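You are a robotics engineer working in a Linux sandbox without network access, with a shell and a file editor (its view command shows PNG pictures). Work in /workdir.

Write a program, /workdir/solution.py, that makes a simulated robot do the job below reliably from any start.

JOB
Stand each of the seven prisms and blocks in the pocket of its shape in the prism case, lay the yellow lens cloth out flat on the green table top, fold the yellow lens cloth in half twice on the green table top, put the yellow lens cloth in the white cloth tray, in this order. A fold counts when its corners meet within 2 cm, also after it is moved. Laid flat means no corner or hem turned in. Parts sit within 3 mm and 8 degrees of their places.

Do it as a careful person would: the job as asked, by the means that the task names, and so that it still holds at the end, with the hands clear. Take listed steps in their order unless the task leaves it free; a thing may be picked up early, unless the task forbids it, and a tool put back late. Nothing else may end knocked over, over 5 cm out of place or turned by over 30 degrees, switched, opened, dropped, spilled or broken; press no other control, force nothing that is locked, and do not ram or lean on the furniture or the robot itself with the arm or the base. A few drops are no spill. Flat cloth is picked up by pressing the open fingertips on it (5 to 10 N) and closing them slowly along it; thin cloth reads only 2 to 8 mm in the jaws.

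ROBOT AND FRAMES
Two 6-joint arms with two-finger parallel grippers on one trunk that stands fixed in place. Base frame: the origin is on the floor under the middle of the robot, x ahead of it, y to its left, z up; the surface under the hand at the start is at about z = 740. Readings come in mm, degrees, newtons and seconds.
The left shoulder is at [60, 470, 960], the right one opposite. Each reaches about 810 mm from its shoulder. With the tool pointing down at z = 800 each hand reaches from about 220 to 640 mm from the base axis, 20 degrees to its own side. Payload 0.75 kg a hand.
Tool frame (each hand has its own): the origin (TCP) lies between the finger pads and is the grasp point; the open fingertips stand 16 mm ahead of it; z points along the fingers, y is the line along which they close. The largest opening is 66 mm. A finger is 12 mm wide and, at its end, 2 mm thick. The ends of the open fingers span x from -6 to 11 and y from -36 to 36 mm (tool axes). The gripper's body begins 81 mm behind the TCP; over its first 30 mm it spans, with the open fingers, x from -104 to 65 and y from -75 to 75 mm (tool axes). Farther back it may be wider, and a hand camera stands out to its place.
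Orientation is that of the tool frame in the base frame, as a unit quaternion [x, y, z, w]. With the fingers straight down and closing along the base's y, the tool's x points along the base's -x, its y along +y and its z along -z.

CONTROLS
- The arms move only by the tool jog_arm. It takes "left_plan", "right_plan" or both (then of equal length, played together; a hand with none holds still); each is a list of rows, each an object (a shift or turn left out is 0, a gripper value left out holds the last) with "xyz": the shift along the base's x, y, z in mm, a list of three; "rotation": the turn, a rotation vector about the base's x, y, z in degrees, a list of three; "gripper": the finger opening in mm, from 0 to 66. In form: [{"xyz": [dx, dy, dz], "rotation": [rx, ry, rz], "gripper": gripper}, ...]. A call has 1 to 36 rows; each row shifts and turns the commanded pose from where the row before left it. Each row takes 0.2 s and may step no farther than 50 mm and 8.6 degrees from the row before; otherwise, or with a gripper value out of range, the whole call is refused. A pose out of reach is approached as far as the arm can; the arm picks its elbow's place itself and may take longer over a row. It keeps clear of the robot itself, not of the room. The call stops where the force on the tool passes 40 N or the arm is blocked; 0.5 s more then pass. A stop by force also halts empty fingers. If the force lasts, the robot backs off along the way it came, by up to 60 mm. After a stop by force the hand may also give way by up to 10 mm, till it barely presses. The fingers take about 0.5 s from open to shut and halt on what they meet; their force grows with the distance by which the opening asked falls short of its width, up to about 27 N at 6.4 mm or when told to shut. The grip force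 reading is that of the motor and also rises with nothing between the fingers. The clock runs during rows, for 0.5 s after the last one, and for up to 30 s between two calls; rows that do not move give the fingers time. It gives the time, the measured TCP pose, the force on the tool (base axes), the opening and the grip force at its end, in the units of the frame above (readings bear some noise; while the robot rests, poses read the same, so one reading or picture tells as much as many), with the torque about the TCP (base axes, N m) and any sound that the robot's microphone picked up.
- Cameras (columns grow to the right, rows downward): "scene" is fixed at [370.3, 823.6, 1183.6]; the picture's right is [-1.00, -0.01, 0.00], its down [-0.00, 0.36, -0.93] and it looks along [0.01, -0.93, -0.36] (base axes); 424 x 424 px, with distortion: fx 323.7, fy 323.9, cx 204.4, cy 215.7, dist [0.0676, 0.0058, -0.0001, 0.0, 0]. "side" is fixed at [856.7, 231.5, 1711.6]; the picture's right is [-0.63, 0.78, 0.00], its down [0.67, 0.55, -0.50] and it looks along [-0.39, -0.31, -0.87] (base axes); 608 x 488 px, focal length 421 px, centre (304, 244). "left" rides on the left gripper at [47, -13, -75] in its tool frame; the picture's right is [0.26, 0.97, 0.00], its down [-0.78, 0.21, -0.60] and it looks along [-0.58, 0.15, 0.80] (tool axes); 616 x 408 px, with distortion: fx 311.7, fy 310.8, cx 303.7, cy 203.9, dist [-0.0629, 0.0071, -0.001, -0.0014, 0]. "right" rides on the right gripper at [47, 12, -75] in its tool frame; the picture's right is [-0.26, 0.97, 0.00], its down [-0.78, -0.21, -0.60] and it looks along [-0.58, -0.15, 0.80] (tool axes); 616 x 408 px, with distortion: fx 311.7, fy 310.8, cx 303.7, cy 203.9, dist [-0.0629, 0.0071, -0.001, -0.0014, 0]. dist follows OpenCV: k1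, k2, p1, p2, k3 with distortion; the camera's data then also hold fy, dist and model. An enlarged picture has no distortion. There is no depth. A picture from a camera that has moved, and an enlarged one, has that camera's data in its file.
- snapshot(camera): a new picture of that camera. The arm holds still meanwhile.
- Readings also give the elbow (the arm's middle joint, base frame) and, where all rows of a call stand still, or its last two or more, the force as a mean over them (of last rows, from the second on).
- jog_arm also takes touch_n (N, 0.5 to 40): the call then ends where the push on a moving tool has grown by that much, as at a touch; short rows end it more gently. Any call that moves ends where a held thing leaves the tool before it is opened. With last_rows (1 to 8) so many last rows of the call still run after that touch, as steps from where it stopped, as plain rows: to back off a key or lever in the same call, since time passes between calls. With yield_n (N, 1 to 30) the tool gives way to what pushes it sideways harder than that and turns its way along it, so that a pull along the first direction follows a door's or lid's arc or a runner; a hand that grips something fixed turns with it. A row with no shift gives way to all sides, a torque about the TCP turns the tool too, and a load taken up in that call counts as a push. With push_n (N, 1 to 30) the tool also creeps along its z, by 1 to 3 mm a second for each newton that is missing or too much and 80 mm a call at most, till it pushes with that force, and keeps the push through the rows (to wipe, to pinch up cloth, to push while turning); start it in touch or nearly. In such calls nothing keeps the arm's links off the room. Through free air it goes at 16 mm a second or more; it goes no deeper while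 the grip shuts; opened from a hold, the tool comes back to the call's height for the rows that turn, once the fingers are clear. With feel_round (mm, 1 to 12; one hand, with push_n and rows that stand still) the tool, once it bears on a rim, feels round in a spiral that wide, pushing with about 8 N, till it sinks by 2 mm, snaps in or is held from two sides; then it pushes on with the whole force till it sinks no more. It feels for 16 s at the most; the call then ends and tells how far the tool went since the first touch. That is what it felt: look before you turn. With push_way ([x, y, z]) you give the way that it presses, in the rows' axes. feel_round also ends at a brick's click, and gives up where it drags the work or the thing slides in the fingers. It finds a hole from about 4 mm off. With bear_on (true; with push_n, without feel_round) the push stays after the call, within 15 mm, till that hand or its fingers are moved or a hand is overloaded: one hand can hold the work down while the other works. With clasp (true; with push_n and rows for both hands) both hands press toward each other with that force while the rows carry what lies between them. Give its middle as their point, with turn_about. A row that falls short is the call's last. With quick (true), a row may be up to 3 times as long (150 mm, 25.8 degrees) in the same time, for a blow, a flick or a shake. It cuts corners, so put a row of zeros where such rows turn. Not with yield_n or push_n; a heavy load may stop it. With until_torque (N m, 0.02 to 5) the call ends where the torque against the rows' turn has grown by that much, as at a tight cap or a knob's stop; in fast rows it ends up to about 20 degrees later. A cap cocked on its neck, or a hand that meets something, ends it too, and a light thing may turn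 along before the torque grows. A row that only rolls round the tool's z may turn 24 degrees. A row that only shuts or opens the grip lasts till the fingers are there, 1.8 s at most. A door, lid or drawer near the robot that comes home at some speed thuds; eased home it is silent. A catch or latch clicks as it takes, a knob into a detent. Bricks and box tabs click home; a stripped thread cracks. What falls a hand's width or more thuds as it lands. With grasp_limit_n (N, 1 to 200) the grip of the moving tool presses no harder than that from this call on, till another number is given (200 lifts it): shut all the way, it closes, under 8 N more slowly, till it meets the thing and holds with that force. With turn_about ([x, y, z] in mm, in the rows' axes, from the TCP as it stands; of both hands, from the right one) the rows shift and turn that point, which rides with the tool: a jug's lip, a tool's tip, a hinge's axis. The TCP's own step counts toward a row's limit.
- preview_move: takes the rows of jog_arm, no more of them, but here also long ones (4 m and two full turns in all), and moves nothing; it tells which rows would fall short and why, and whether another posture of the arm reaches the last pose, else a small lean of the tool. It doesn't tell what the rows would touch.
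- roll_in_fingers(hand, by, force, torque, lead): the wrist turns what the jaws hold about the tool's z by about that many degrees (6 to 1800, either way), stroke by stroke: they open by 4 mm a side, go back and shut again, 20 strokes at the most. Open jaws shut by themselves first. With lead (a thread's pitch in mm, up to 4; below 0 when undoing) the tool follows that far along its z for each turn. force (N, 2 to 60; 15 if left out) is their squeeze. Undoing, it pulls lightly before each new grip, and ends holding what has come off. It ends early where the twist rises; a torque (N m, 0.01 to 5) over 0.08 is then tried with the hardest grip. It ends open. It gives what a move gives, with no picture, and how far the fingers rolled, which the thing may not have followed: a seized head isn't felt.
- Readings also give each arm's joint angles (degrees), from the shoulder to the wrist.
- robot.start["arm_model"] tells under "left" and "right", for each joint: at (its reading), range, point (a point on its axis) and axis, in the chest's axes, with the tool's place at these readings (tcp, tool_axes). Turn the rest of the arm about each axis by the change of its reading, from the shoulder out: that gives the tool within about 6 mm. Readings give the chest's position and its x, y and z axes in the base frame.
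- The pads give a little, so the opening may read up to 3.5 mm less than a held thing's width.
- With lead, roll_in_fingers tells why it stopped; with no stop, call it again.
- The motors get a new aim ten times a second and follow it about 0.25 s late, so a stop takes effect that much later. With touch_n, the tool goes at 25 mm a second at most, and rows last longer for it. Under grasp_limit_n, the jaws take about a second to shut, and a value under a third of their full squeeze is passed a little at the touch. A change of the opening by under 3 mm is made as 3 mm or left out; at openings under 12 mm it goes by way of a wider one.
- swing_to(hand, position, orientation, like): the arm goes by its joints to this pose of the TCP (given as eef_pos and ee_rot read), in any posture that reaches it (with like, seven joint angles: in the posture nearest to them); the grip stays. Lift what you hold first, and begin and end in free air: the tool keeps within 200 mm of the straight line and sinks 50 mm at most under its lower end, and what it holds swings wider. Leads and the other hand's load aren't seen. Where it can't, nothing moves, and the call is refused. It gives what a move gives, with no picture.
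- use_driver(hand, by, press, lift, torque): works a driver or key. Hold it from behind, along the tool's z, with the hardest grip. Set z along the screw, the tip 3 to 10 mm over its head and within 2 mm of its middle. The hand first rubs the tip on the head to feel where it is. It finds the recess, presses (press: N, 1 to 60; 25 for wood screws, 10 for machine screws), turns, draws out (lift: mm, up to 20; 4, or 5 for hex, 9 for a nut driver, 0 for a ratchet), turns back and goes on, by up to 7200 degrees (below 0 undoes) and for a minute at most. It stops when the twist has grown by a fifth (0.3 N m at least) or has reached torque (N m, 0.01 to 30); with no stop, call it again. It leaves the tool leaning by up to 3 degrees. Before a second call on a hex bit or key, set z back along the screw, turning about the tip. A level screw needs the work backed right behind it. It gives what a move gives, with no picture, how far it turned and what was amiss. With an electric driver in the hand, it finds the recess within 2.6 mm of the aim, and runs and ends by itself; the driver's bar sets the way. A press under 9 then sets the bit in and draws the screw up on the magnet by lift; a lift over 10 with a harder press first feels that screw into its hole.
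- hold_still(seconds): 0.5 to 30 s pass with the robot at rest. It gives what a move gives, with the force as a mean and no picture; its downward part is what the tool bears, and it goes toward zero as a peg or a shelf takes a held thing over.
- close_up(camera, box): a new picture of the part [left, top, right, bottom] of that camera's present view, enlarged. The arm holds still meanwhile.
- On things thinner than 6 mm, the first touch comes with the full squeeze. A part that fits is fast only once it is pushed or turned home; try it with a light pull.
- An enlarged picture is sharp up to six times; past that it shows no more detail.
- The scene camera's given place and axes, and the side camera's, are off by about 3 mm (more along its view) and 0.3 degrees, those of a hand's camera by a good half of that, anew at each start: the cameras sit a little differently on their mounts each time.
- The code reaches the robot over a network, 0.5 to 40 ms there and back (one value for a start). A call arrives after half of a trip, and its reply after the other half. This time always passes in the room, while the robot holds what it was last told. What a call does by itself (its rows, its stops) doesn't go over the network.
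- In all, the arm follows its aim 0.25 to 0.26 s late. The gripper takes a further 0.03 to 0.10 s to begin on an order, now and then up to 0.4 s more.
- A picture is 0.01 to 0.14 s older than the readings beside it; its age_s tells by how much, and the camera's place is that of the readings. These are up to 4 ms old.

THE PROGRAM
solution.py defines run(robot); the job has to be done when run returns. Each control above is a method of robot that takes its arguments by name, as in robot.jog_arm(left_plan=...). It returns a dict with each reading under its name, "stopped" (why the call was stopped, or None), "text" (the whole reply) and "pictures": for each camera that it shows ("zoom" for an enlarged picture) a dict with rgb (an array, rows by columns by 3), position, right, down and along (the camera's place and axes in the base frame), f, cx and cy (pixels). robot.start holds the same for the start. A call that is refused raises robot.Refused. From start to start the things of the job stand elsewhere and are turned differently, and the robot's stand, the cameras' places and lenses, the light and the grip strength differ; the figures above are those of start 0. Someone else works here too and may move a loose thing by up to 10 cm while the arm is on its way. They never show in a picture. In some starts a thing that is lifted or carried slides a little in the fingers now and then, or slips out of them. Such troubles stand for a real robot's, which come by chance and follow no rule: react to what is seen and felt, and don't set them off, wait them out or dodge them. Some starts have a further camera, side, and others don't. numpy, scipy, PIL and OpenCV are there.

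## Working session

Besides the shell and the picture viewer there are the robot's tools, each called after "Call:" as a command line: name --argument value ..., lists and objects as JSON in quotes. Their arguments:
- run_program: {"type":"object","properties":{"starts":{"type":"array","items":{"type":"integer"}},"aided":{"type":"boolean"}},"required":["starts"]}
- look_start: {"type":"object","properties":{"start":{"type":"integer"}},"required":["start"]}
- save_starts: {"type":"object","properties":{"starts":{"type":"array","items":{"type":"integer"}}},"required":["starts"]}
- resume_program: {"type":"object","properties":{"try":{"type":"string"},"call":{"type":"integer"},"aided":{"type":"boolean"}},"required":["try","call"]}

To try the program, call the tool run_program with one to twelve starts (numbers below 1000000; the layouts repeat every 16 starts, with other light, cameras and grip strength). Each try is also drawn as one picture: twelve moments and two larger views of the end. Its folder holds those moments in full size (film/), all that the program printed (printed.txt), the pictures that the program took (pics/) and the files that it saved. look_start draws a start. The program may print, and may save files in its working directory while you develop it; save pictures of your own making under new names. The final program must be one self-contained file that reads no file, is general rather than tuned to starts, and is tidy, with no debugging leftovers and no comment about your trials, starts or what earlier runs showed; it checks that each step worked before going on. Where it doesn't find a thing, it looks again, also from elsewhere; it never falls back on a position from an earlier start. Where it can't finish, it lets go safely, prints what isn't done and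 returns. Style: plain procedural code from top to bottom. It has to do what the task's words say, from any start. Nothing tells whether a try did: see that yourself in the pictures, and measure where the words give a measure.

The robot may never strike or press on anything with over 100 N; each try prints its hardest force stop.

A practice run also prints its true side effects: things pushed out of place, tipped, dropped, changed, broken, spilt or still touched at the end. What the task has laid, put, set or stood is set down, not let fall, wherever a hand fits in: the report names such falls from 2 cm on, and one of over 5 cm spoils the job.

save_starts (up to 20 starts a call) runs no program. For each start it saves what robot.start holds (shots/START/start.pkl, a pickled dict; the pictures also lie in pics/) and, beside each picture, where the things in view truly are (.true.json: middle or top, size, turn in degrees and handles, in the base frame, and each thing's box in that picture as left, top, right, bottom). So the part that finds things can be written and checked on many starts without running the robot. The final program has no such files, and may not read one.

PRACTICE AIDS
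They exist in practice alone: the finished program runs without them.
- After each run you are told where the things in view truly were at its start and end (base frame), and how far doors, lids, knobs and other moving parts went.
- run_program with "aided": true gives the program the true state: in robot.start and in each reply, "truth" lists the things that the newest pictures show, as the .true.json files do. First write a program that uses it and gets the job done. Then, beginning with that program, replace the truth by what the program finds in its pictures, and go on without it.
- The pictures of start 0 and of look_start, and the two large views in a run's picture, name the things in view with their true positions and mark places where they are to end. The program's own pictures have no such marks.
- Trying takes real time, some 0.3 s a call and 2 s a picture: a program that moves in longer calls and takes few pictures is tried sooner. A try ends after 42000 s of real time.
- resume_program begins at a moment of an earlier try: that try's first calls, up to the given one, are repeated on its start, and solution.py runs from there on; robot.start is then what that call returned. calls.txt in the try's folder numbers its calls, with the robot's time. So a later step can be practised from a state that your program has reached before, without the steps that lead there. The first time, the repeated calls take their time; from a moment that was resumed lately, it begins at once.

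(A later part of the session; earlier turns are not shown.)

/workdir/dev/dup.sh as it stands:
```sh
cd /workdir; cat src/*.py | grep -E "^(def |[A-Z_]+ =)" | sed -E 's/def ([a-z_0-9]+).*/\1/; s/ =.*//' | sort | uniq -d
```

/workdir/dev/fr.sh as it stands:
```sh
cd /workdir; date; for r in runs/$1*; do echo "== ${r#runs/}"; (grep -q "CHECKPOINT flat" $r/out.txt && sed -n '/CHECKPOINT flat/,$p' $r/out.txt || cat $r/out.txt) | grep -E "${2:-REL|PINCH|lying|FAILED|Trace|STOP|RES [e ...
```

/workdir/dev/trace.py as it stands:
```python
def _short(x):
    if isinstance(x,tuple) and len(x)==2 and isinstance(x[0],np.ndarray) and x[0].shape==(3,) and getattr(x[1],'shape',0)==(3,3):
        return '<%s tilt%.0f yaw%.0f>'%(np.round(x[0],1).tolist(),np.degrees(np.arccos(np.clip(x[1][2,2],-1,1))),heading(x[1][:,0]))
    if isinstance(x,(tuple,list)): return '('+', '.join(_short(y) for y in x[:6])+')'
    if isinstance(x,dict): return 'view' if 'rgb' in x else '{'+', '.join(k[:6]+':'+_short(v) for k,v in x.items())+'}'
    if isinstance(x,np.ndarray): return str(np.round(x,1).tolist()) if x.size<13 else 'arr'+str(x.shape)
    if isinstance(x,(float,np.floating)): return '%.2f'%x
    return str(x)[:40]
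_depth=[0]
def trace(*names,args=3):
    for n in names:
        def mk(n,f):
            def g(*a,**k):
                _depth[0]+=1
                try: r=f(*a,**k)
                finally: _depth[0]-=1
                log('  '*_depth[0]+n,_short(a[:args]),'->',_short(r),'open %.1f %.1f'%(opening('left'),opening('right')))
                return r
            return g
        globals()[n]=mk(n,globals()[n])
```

```bash
cd /workdir; for r in runs/112*; do echo $r; grep -h "CASE\|Error\|SPREAD\|OUT\|CHECKPOINT flat\|restored\|in tray" $r/out.txt | sed 's/^\[[0-9]* /[/; s/CHECKPOINT //' | cut -c1-100 | tr '\n' ';'; echo; done; python3 dev/lay.py 112
```

```text
runs/112_start78
[108s] CASE ([250.0, 103.0, 749.0], 90, ('<[255.8, 101.5, 751.1] tilt90 yaw162>', 30));[144s] CASE ([476.0, 489.0, 755.0], 0, ('<[483.6, 488.1, 754.1] tilt1 yaw87>', 61));[394s] flat 204;[629s] SPREAD packet 0 tips 1 est [0.] true 25/25;[631s] SPREAD packet 24 tips 1 est [0.] true 25/25;[682s]   in tray 21.61;[687s] SPREAD tray 0 tips 2 est [22.] true 26/25;[689s] SPREAD tray 24 tips 1 est [0.] true 26/25;[689s] OUT 1;    log('OUT',fold_and_stow(17.)); put_down(world['place']);    if world['readings']['clock']>LIMIT+100 and world.get('phase')=='spread': raise RuntimeError('ti;RuntimeError: time;
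runs/112_start79
[544s] flat 283;[987s] OUT 1;[1008s] restored True;
runs/112_start80
[364s] flat 189;[677s] SPREAD packet 0 tips 2 est [10.] true 21/19;[678s] SPREAD packet 24 tips 3 est [34.] true 21/19;[730s]   in tray 17.55;[734s] SPREAD tray 0 tips 2 est [15.] true 24/22;[735s] SPREAD tray 24 tips 3 est [40.] true 24/22;[735s] OUT 1;[756s] restored True;
runs/112_start81
[367s] flat 176;[608s] SPREAD packet 0 tips 2 est [19.] true 37/37;[610s] SPREAD packet 24 tips 4 est [35.] true 37/37;[658s]   in tray -0.91;[663s] SPREAD tray 0 tips 2 est [17.] true 36/36;[664s] SPREAD tray 24 tips 2 est [13.] true 36/36;[664s] OUT 1;[958s] flat 474;[1310s] OUT 1;[1328s] restored True;
runs/112_start82
[695s] flat 363;[993s]   in tray 16.05;[996s] SPREAD tray 0 tips 4 est [34.] true 36/36;[998s] SPREAD tray 24 tips 3 est [42.] true 36/36;[998s] OUT 1;[1020s] restored True;
runs/112_start83
[237s] flat 114;[477s] SPREAD packet 0 tips 2 est [5.] true 9/4;[478s] SPREAD packet 24 tips 1 est [0.] true 9/4;[527s]   in tray 15.83;[531s] SPREAD tray 0 tips 3 est [33.] true 10/5;[534s] SPREAD tray 24 tips 2 est [10.] true 10/5;[534s] OUT 1;[966s] flat 491;[1354s]   in tray 4.13;[1355s] OUT 1;[1374s] restored True;
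runs/112_start84
[508s] flat 252;[790s]   in tray 11.92;[793s] SPREAD tray 0 tips 2 est [17.] true 24/24;[795s] SPREAD tray 24 tips 2 est [15.] true 24/24;[795s] OUT 3;[815s] restored True;
runs/112_start90
[492s] flat 259;[779s]   in tray -0.98;[783s] SPREAD tray 0 tips 3 est [23.] true 21/17;[785s] SPREAD tray 24 tips 3 est [17.] true 21/17;[785s] OUT 1;[806s] restored True;
runs/112_start91
[467s] flat 224;[755s]   in tray 5.55;[759s] SPREAD tray 0 tips 5 est [13.] true 22/21;[761s] SPREAD tray 24 tips 4 est [14.] true 22/21;[761s] OUT 3;[782s] restored True;
runs/112_start92
[937s] OUT 0;[956s] restored True;
runs/112_start93
[265s] flat 130;[517s] SPREAD packet 0 tips 4 est [44.] true 16/8;[519s] SPREAD packet 24 tips 4 est [34.] true 16/8;[519s] OUT 1;    log('OUT',fold_and_stow(17.)); put_down(world['place']);    if world['readings']['clock']>LIMIT+100 and world.get('phase')=='spread': raise RuntimeError('ti;RuntimeError: time;
runs/112_start94
[110s] CASE ([250.0, 103.0, 749.0], 90, ('<[255.5, 101.0, 750.6] tilt90 yaw161>', 30));[146s] CASE ([477.0, 484.0, 755.0], 0, ('<[484.6, 483.4, 753.8] tilt0 yaw90>', 179));[351s] flat 187;[645s]   in tray 15.00;[649s] SPREAD tray 0 tips 2 est [11.] true 24/24;[651s] SPREAD tray 24 tips 2 est [11.] true 24/24;[651s] OUT 3;[941s] flat 470;[1226s]   in tray 1.21;[1228s] OUT 1;[1245s] restored True;
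112_start78 strip 2:+11 -9  8 3: -8 +5 -2 | f 25/25  +11 -4  2   +4 +0  2  +25 +4  0 | s 26/25   +6 -8  6   -6 -6  7  +19-10  0
112_start79 -
112_start80 strip 2: +5 -1  2 3: +6 -1 -1 | f 20/19   +1 +0  2   +3-12 12   -8 +4  5 | s 24/22   -2 -1  2   -1-13 13  -16 +4  4
112_start81 strip 2: -4 +8  0 3:-22 -1 32 | f 37/36   -4+11  0  -15+33  5   -5 +6 12 | s 36/35   -1 +8  1  -11+34  4   -8 +3 14
112_start82 strip 2:+12+17 -1 3: -8 -3  8 | f 49/46  +12+17  0  +34+21  0  -12+27 18 | s 36/36  +10+16  5  +28+23 -3  +19+18 22
112_start83 strip 2: +3 +0  6 3: -4 +0  5 | f  9/ 4   +3 -1  2   +2 -4  3   +2 -2  9 | s  9/ 5   +0 -2  2   -2 -5  3   -4 -4  8
112_start83 strip 2: +0+21  2 3:-14-29  0 | f 46/46   -7+20  0   +5-25  2   +9-14 21 | s 44/43   -3+18  7   +3-25  2   +2-16 20
112_start84 strip 2: -3 +6  2 3: +1 -6  1 | f 22/22   -2 +6  0   -2+11  0  -15+17  1 | s 24/24   -4 +3  1   -4 +7  2  -21+11  1
112_start90 strip 2: -3 +5  5 3: +2 +3  0 | f 21/15   -3 +8  5   -2 +7  7  -13 +8 15 | s 21/17   -2 +4  6   +0 +5  8  -13+10 13
112_start91 strip 2: +3 -4  7 3: -7 +8  5 | f  8/ 5   +2 -2  2   +1 -4  7   -2 -4  7 | s 21/21   +0 -4  7   -2-19  3   -6-20  5
112_start92 -
112_start93 strip 2: +7 -2  8 3: -8+12 -2 | f 16/ 8   +8 +0  7   +8 +1  8   +7 -4 14
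112_start94 strip 2: -1+12  8 3: -4 +1 10 | f 23/21   -1+16  1  -14+17 -2  -11+17 12 | s 23/23   -3+16  2   -8+23  1  -11+18 11
112_start94 strip 2: -3 +9  7 3: +5 -8 10 | f 45/41   +2+12  2   -2+12  6  -34+24 17 | s 46/43   -2+10  4   -5 +6  9  -37+22 16
fold2 mean [[2.0, 4.0, 2.0], [-2.0, 6.0, 5.0], [-2.0, 5.0, 8.0]] sd [[5.0, 6.0, 2.0], [7.0, 13.0, 4.0], [12.0, 8.0, 5.0]]
stowed mean [[0.0, 5.0, 4.0], [-0.0, 2.0, 4.0], [-4.0, 2.0, 10.0]] sd [[4.0, 9.0, 2.0], [10.0, 19.0, 4.0], [13.0, 13.0, 7.0]]
```

```bash
cd /workdir && ls && wc -l src/*.py && cp -r src src_v10 && cat dev/mk.sh && ls dev | head -150 | tr '\n' ' '
```

```text
__pycache__
dev
pics
runs
shots
solution.py
src
src_old
src_v2
src_v3
src_v4
src_v5
src_v6
src_v7
src_v8_ridge
src_v9
start0
v
   205 src/10_arm.py
   192 src/20_move.py
   133 src/30_see.py
   171 src/40_case.py
    76 src/45_calibrate.py
   221 src/50_prisms.py
   500 src/60_handle.py
   250 src/70_cloth.py
   343 src/80_fold.py
   204 src/82_stroke.py
   126 src/85_spread.py
   201 src/87_folds.py
   149 src/88_job.py
    71 src/90_start.py
  2842 total
#!/bin/bash
cd /workdir; cat src/*.py dev/hooks.py dev/trace.py "$@" > solution.py; python3 -m py_compile solution.py
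dev/dup.sh
_b42.py _b50.py _b57f.py _b57s.py _b58.py _b59.py _b61.py _b64.py _b65.py _b69.py _b73.py _b77.py _blob.py _p.py _t.py blob.py blobs.py cal.pkl casefit.py cc.py cf.py cj.py cl.py climb.py cv.py dry.py dup.sh e1.py e10.py e11.py e12.py e13.py e2.py e20.py e21.py e22.py e23.py e26.py e27.py e28.py e29.py e3.py e30.py e31.py e32.py e33.py e34.py e35.py e4.py e40.py e41.py e42.py e43.py e44.py e45.py e46.py e47.py e48.py e49.py e5.py e50.py e51.py e52.py e53.py e54.py e55.py e56.py e57.py e58.py e59.py e6.py e60.py e61.py e62.py e63.py e64.py e65.py e66.py e67.py e68.py e69.py e7.py e70.py e71.py e72.py e73.py e74.py e75.py e76.py e77.py e78.py e8.py e80.py e81.py e82.py e83.py e84.py e85.py e9.py ed.py fine.py fine2.py fine3.py fl.py fm.py fr.sh fric.py fric2.py fric3.py fric4.py fs.sh full.py fz.py hooks.py hv.py kin.py l2.sh l3.sh last.py lay.py lays.py lg.sh lib0.py lib1.py lr.py map.py mid.py mk.sh n1.py n2.py n3.py off.py ov.py pe.py pick.py pin.py pk.py pl.py rect.py rs.sh rv.py sheet.py sp.py st.py st.sh sum.sh sv.py t1.py t10.py t11.py 
```

```bash
cd /workdir && cat src/87_folds.py src/88_job.py src/90_start.py
```

```text
# ---------------------------------------------------------------- folding the cloth

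# The way of a corner that is folded over: its advance and its height, as shares of the whole distance.
ARCH = [(0.03, 0.09), (0.14, 0.2), (0.32, 0.31), (0.52, 0.35), (0.7, 0.31), (0.83, 0.215), (0.915, 0.135), (0.97, 0.07),
        (1.01, 0.0)]


def see_quadrangle():
    """The cloth's outline and its quadrangle, seen from above; two times None if there is none."""
    outline = see_cloth()
    return outline, None if outline is None else quadrangle(outline, 0.0)


def measures(quad, outline, depth, length):
    """Tells whether the cloth is a rectangle of about this depth, ahead of the robot, and this length."""
    excess = sides_of(quad) - [depth, length, depth, length]
    stray = shape_of(outline, [{"at": corner} for corner in quad])[1]
    log("MEASURES", sides_of(quad).round(), round(stray))
    return excess.min() > -22.0 and excess.max() < 18.0 and stray < 18.0


def convey(ways, speed=14.0):
    """Lead hands that hold the cloth through poses, going on where a wrinkle gives in the jaws. Tells whether they
    got through with it."""
    for _ in range(3):
        through = move(ways, speed)
        if through or not all(map(has_cloth, ways)):
            break
        ways = {hand: way[-1:] for hand, way in ways.items()}
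    return through and all(map(has_cloth, ways))


def bite_of(way):
    """Where the fingertips hold the cloth, in the frame of the pinched corner."""
    return apply(inverse(frame_of(way["corner"])), way.get("touch", pinch_point(way["corner"], 25.0)))


def arch(way):
    """Poses that carry a pinched corner over and set it on its target. On the way the hand tilts outward and changes
    its lean."""
    corner, target, (tilt, lean), bite = way["corner"], way["target"], way["turn"], bite_of(way)
    off = closing_way(corner, way["yaw"]) - corner["inward"]
    first, last = apply(frame_of(corner), bite), apply(frame_of(target), bite * [1, -1, 1])
    spin, poses = wrap(target["inward"] - corner["inward"] + 180.0) - 2 * off, []
    for t, (x, z) in zip(np.linspace(0.0, 1.0, len(ARCH)), ARCH):
        R = turn(2, t * spin) @ way["pose"][1] @ turn(1, t * (way["lean"] - lean))
        R = to_matrix(t * t * tilt * bearing(target["inward"] - off - 90.0)) @ R
        poses.append((first + x * (last - first) + (z * np.linalg.norm(last - first) + 8.0 + 6.0 * abs(R[2, 0])) * UP - R @ TIP, R))
    return poses


def corner_stances(hand, corner, facing):
    """Stances for pinching a corner along its bisector, at best with the camera looking toward the heading `facing`."""
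    return pinch_stances(hand, corner, lambda yaw: 0.5 * abs(closing_way(corner, yaw) - corner["inward"])
                         + 25.0 * (abs(wrap(yaw - facing)) > 90.0))


def landing(hand, way):
    """A stance on a corner, with the best way for the hand to set that corner on its target; None if there is none."""
    turns, points = itertools.product((30, 15, 0), (0, 15, 30, 40, 47)), things()
    for cost, tilt, lean in sorted((0.2 * abs(lean - way["lean"]) - 0.3 * tilt, tilt, lean) for tilt, lean in turns):
        poses = arch(dict(way, turn=(tilt, lean)))
        if apply(poses[-1], BODY_CORNERS)[:, 2].min() > TABLE_Z + 14.0 and clearance(poses[-1], 24.0, points) > 8.0:
            away = shifted(poses[-1], 20.0 * UP - 18.0 * bearing(way["target"]["inward"]))
            track = straight_track(hand, poses + [away], way["q"], 1)
            if track is not None:
                return dict(way, cost=way["cost"] + cost + min(effort(hand, poses[-1])[1], 60.0), turn=(tilt, lean),
                            end={"q": track[-2], "pose": poses[-1], "gape": 24.0})
    return None


def folding_stances(near, far):
    """Stances of both hands on the near corners from which they can set them on the far ones; None if there are none."""
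    options = {}
    for hand in HANDS:
        ways = (landing(hand, dict(way, target=far[hand]))
                for way in corner_stances(hand, near[hand], 90.0 * ACROSS[hand])[:12])
        options[hand] = sorted(filter(None, ways), key=lambda way: way["cost"])
    return next((ways for ways in joint_stances(options) if apart({hand: way["end"] for hand, way in ways.items()}) > 15.0), None)


def leave_corners(corners):
    """Open the fingers on corners that have been set down, and lift them off outward, clear of the layers below."""
    move({hand: [shifted(tool(hand), 8.0 * abs(tool(hand)[1][2, 1]) * UP)] for hand in corners}, 2.0)
    set_grips({hand: 16.0 for hand in corners}, 3)
    ways = {}
    for hand, corner in corners.items():
        pose, out = tool(hand), -bearing(corner["inward"])
        options = [[shifted(pose, shift) for shift in (6.0 * UP + 0.6 * far * out, 20.0 * UP + far * out, 40.0 * UP + far * out - 15.0 * pose[1][:, 2])]
                   for far in (18.0, 9.0, 0.0, -9.0)]
        ways[hand] = next((way for way in options if straight_track(hand, way) is not None), options[-1])
    move(ways, 6.0)


def left_lying(hand, way):
    """Raise a pinched corner and look under it. Gives the corner of a layer that has stayed on the table, or None."""
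    aside = 28.0 * bearing(way["corner"]["inward"]) - (4.0 + 0.7 * way["lean"]) * bearing(way["yaw"])
    convey({hand: [shifted(tool(hand), 48.0 * UP + aside)]}, 10.0)
    probe("under", [hand])
    return find_tip(hand, way["corner"], 38.0)


def take_all_layers(chosen, attempt):
    """Pinch the cloth at these stances. Where the right hand misses a layer, it lays what it has got on that layer's
    corner, and the hands let go. Tells whether they hold all layers."""
    if not pinch(chosen, attempt):
        return False
    pose, corner = tool("right"), chosen["right"]["corner"]
    lying = left_lying("right", chosen["right"])
    log("  lying", lying and apply(inverse(frame_of(corner)), lifted(lying["at"], TABLE_Z)).round())
    rel("under", {"right": corner})
    if lying is None:
        return True
    convey({"right": [shifted(pose, lifted(lying["at"] - corner["at"], z)) for z in (20.0, 7.0)]}, 8.0)
    release(chosen)
    tread({"right": lying})
    return False


def take_aim(hand, way):
    """The way of a held corner, with its target where the hand's camera shows it."""
    seen = find_tip(hand, way["target"], 40.0, 3.0 * way["corner"]["plies"] - 1.0)
    log("  aim", hand, seen and (seen["at"] - way["target"]["at"]).round(), seen and seen["plain"])
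    return seen and seen["plain"] and landing(hand, dict(way, target=seen)) or way


def fold_over(corners, plies, attempt):
    """Lay the cloth's near corners on its far ones. Tells whether the hands got through."""
    near = {hand: dict(corner, plies=plies) for hand, corner in zip(HANDS, corners[1:3])}
    chosen = folding_stances(near, dict(zip(HANDS, corners[0::3])))
    log(" fold", chosen and {h[0]: (round(w["yaw"]), w["lean"], w["turn"], round(w["cost"])) for h, w in chosen.items()})
    if chosen is None or not (pinch(chosen) if plies == 1 else take_all_layers(chosen, attempt)):
        return False
    if not convey({hand: arch(way)[:6] for hand, way in chosen.items()}):
        return False
    chosen = {hand: take_aim(hand, way) for hand, way in chosen.items()}
    if not convey({hand: arch(way)[6:] for hand, way in chosen.items()}, 10.0):
        return False
    settle({hand: arch(way)[-1] for hand, way in chosen.items()}, 1.5, 2)
    far = {hand: way["target"] for hand, way in chosen.items()}
    leave_corners(far)
    rel("let go", far)
    if plies == 2:
        smooth(far["right"])
    world["cloth"] = lifted(np.mean([corner["at"] for corner in far.values()], axis=0) - [CLOTH_SIDE / 4, 0.0], TABLE_Z)
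    return True


def corner_spread(corner):
    """How far apart the layers' corners lie at the packet's open corner, as the right hand's camera shows them from
    low down. None if it gets no such view."""
    step_aside(["left"])
    spreads, middle = [], pinch_point(corner, 20.0) + 5.0 * UP
    for side in (0.0, 24.0):
        options = [(middle + 33.0 * UP - back * bearing(sight), sight + 10.0, lean, 2.0 * abs(off) - 1.5 * back)
                   for back, off, lean in itertools.product((118, 98, 78, 58), (0, -12, 12), (-15, 0, 15, 30))
                   for sight in [corner["inward"] + side + off]]
        ways = [way for way in stances("right", options, 66.0) if way["pose"][0][0] > 205.0]
        if ways and swing("right", ways[0]["q"], TABLE_Z + 45.0, grip=66.0):
            view = look("right", box_corners(middle, [36, 36, 5]))
            tips = np.cross(layer_tips(view, corner), unit(middle - view["pose"][0]))
            spreads += [pdist(tips).max(initial=0.0)] * bool(len(tips))
            probe("spread", (side, corner, len(tips), spreads[-1:]))
    return max(spreads, default=None)


def towing_turns(points, out):
    """By how much a packet has turned at each point of the way along which its corner, pointing along `out`, is towed."""
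    tail, headings = points[0] - 90.0 * bearing(out), []
    for point in points:
        headings.append(heading(point - tail))
        tail = point - 90.0 * bearing(headings[-1])
    return np.unwrap(wrap(np.array(headings) - out), period=360.0)


def stow(quad, attempt):
    """Pinch the packet at its closed corner, where all layers are joined, and tow it over the rim into the tray.
    Tells whether the hand got through."""
    corner = dict(corner_of(quad, quad, 1), plies=2)
    round_turn = pinch_point(corner, 33.0) + [[0, 0, 12], [-40, 0, 14], [-80, -30, 14], [-105, -80, 14], [-112, -140, 14]]
    over_rim = apply(world["tray"], [[-75, 185, 14], [-75, 155, 48], [-75, 100, 54], [-65, 25, 50], [-35, -28, 44],
                                     [10, -48, 36], [52, -52, 26], [52, -52, 10]])
    points = np.concatenate([round_turn, over_rim])
    turns = towing_turns(points, corner["inward"] + 180.0)
    ways = [way for way in pinch_stances("right", corner, lambda yaw: 0.5 * abs(wrap(yaw + 110.0))) if way["q"][5] > 0.0]
    step_aside(["left"])
    log(" stow", ways and (round(ways[0]["yaw"]), ways[0]["lean"], round(ways[0]["cost"])), turns.round())
    if not ways or not pinch({"right": ways[0]}, attempt):
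        return False
    yaws = np.maximum(corner["inward"] - 90.0 + turns, ways[0]["yaw"])
    world["cloth"] = world["tray"][0]
    for part in (slice(0, 2), slice(2, 6), slice(6, 9), slice(9, 12), slice(12, None)):
        if not lead({"right": points[part]}, {"right": yaws[part]}, 12.0):
            return False
        probe("down", [])
        result("tow")
    release(["right"])
    probe("let go", ["right"])
    return True


def see_tray():
    """Find the tray anew, where it was or elsewhere. Tells whether it was found."""
    views = []
    for spot in (world["tray"][0], (420, -250), (420, -500), (420, 30)):
        views += watch(spot)
        found = find_tray(views)
        if found:
            world["tray"] = found
            return True
    return False


def shift_tray(travel):
    """Push the tray along the table and look where it has got to."""
    step_aside(["left"])
    push_tray(travel)
    world["tray"] = shifted(world["tray"], travel)
    see_tray()
    log("tray", world["tray"][0], heading(world["tray"][1][:, 0]))


def restore_tray():
    """Push the tray back to where it stood. Tells whether it stands there."""
    see_tray()
    for _ in range(3):
        travel = world["tray's home"] - world["tray"][0]
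        if abs(travel[1]) > 15.0:
            shift_tray(travel)
    return np.linalg.norm(world["tray's home"] - world["tray"][0]) < 45.0


def clear_place():
    """Push the tray aside and choose a place for the flat cloth. Tells whether the tray was found."""
    views = watch((420, -350)) + watch((420, 30))
    cloth, green, seen = chart(views)
    world.update(tray=find_tray(views), cloth=MAP[cloth].mean(axis=0) if cloth.any() else np.array([580.0, -300.0, TABLE_Z]))
    if world["tray"] is None:
        world["tray"] = np.array([420.0, -400.0, TABLE_Z]), np.eye(3)
        if not see_tray():
            return False
    vacated = region_of(rectangle(world["tray"], TRAY_SIDE + 50.0, TRAY_SIDE + 50.0))
    room = depth_in(ndimage.binary_closing(green | cloth | vacated | ~seen, np.ones((3, 3))))
    on_table = (green | cloth)[150:450, :70].sum(axis=0) > 0.3 * seen[150:450, :70].sum(axis=0)
    world.update({"place": choose_place(room), "edge": MAP[0, :70, 0][~on_table].max(initial=150.0) + 3.0, "tray's home": world["tray"][0]})
    log("edge", world["edge"])
    log("place", world["place"][0], heading(world["place"][1][:, 0]), "tray", world["tray"][0], heading(world["tray"][1][:, 0]))
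    make_room()
    return True


def make_room():
    """Push the tray to the right of the cloth's place, if it does not stand there."""
    border = world["place"][0][1] - CLOTH_SIDE / 2 - 155.0
    for _ in range(3):
        x, excess = world["tray"][0][0], rectangle(world["tray"], TRAY_SIDE, TRAY_SIDE)[:, 1].max() - border
        if excess > 12.0:
            shift_tray(np.array([np.clip(x, 370.0, 420.0) - x, -excess, 0.0]))


def bring(goal, width):
    """Slide the cloth to a point, square to the robot and with its long sides pointing ahead. Gives its quadrangle there,
    or None if it has not got its full depth and this width then."""
    for attempt in range(5):
        outline, quad = see_quadrangle()
        if outline is None:
            return None
        here, (depth, across, _, _) = pose_of(quad), sides_of(quad)
        there, off = (goal, turn(2, -90.0 * (across > 1.3 * depth))), here[0] - goal
        near = -15.0 < off[0] < 22.0 and abs(off[1]) < 24.0 and reach_to("left", quad[0]) < 706.0
        if attempt == 4 or (near and gap(here, there)[1] < 9.0):
            break
        if width == CLOTH_SIDE:
            draw(here, there)
        else:
            spots, halfway = np.outer([1, -1], (-40.0, 90.0) if across > depth else (0.0, 52.0)), blend(here, there, 0.5)
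            if not slide(here, there, spots) and slide(here, halfway, spots):
                slide(halfway, there, spots)
    return quad if measures(quad, outline, CLOTH_SIDE, width) else None


def fold(goal, plies):
    """Fold the cloth in half at a point of the table. Tells whether it has half its depth then."""
    for attempt in range(4):
        quad = bring(goal, CLOTH_SIDE / plies)
        result("brought")
        checkpoint("brought%d" % plies)
        if quad is None:
            return False
        if fold_over([corner_of(quad, quad, k) for k in range(4)], plies, attempt):
            break
        if any(map(has_cloth, HANDS)):
            return False
    outline, quad = see_quadrangle()
    return outline is not None and measures(quad, outline, CLOTH_SIDE / 2, CLOTH_SIDE / plies)


def second_fold():
    """Turn the cloth that is folded once, smooth its open corners and fold it again. Tells whether that worked."""
    goal = np.array([400.0, min(world["place"][0][1] + 70.0, -100.0), TABLE_Z])
    quad = bring(goal, CLOTH_SIDE / 2)
    if quad is None:
        return False
    for k in (2, 3):
        smooth(corner_of(quad, quad, k))
    checkpoint("smooth strip")
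    return fold(goal, 2)


def corners_meet(k, within):
    """Tells whether the cloth is a square packet whose own corners, at its corner k, are not seen farther apart."""
    outline, quad = see_quadrangle()
    result("fold2" if k == 3 else "stowed")
    if outline is None or not measures(quad, outline, CLOTH_SIDE / 2, CLOTH_SIDE / 2):
        return False
    return (corner_spread(corner_of(outline, quad, k)) or 0.0) <= within


def stow_packet():
    """Put the folded cloth in the tray. Tells whether it is seen to lie within the rim."""
    see_tray()
    make_room()
    for attempt in range(2):
        outline, quad = see_quadrangle()
        if outline is None or not measures(quad, outline, CLOTH_SIDE / 2, CLOTH_SIDE / 2):
            break
        if stow(quad, attempt):
            outline = see_cloth() if see_tray() else None
            log("  in tray", map_at(depth_in(tray_region()), outline).min())
            return outline is not None and map_at(depth_in(tray_region()), outline).min() > -3.0
        if has_cloth("right"):
            break
    return False


def fold_and_stow(within):
    """One go at the cloth, from whatever state it is in, with its corners to meet within a distance. Gives the number
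    of steps that are done: laying it flat, folding it and putting it in the tray."""
    if not spread_cloth():
        return 0
    result("flat")
    checkpoint("flat")
    if not (fold(world["place"][0], 1) and second_fold() and corners_meet(3, within + 2.5)):
        return 1
    checkpoint("packet")
    if not stow_packet():
        return 2
    return 3 if corners_meet(1, within) else 1


# ---------------------------------------------------------------- the job

def wake_up(robot):
    start = robot.start
    world.update(robot=robot, sightings=[], stay=0, case=None, loose={}, seated={}, missed=[],
                 lenses={camera: as_view(picture) for camera, picture in start["pictures"].items()})
    for hand in HANDS:
        shoulder = np.array(start["arm_model"][hand]["point"][1]) + [0.0, 0.0, start["chest position"][2]]
        world[hand] = {"shoulder": shoulder, "calibration": np.zeros(len(CALIBRATION_SPREAD)), "slack": np.zeros(6)}
        world[hand]["q"] = read_joints(hand, start)
        world[hand]["mount"] = compose(inverse(tool(hand)), world["lenses"][hand]["pose"])
    take_readings(start)


def get_ready():
    """Find the case and calibrate both arms on it. Tells whether it was found."""
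    if not locate_case():
        return False
    for k, hand in enumerate(HANDS):
        step_aside([HANDS[1 - k]])
        if not calibrate_arm(hand, HANDS[:k + 1]) and locate_case():
            calibrate_arm(hand, HANDS[:k + 1])
    step_aside(["right"])
    return True


def do_cloth(done):
    """Spread, fold and stow the cloth, anew where a step has failed; the check on its corners eases from go to go."""
    if not clear_place():
        return
    checkpoint("cal")
    for within in (17.0, 17.0, 17.5, 18.0, 18.5, 19.0, 20.0, 21.0, 23.0, 25.0):
        steps = fold_and_stow(within)
        log("OUT", steps)
        done[1:] = [steps > k for k in range(3)]
        put_down(world["place"])
        if steps == 3:
            break
    if not restore_tray():
        print("The cloth tray does not stand where it stood.")


def clear_hands():
    """Lower what a hand still holds till it touches, let go of it and take both hands up."""
    for hand in HANDS:
        if opening(hand) > 0.8 and world["readings"][hand + "_gripper_force"] > 4.0:
            move({hand: [shifted(tool(hand), (TABLE_Z + 8.0 - tip(hand)[2]) * UP)]}, 5.0, touch_n=15.0)
            release([hand], opening(hand) + 16.0)
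        move({hand: [shifted(tool(hand), max(0.0, TABLE_Z + 70.0 - tip(hand)[2]) * UP)]}, 15.0)
    step_aside(HANDS)


def run(robot):
    steps = ("standing all prisms and blocks in their pockets", "laying the cloth out flat",
             "folding the cloth twice with its corners meeting", "putting the cloth in the tray")
    done = [False] * len(steps)
    wake_up(robot)
    try:
        if get_ready():
            checkpoint("ready")
            done[0] = stand_prisms()
            checkpoint("prisms")
            do_cloth(done)
    except robot.Refused as refusal:
        print("The robot refused a move:", refusal)
    finally:
        clear_hands()
    for step in itertools.compress(steps, np.logical_not(done)):
        print("Not done:", step)
```

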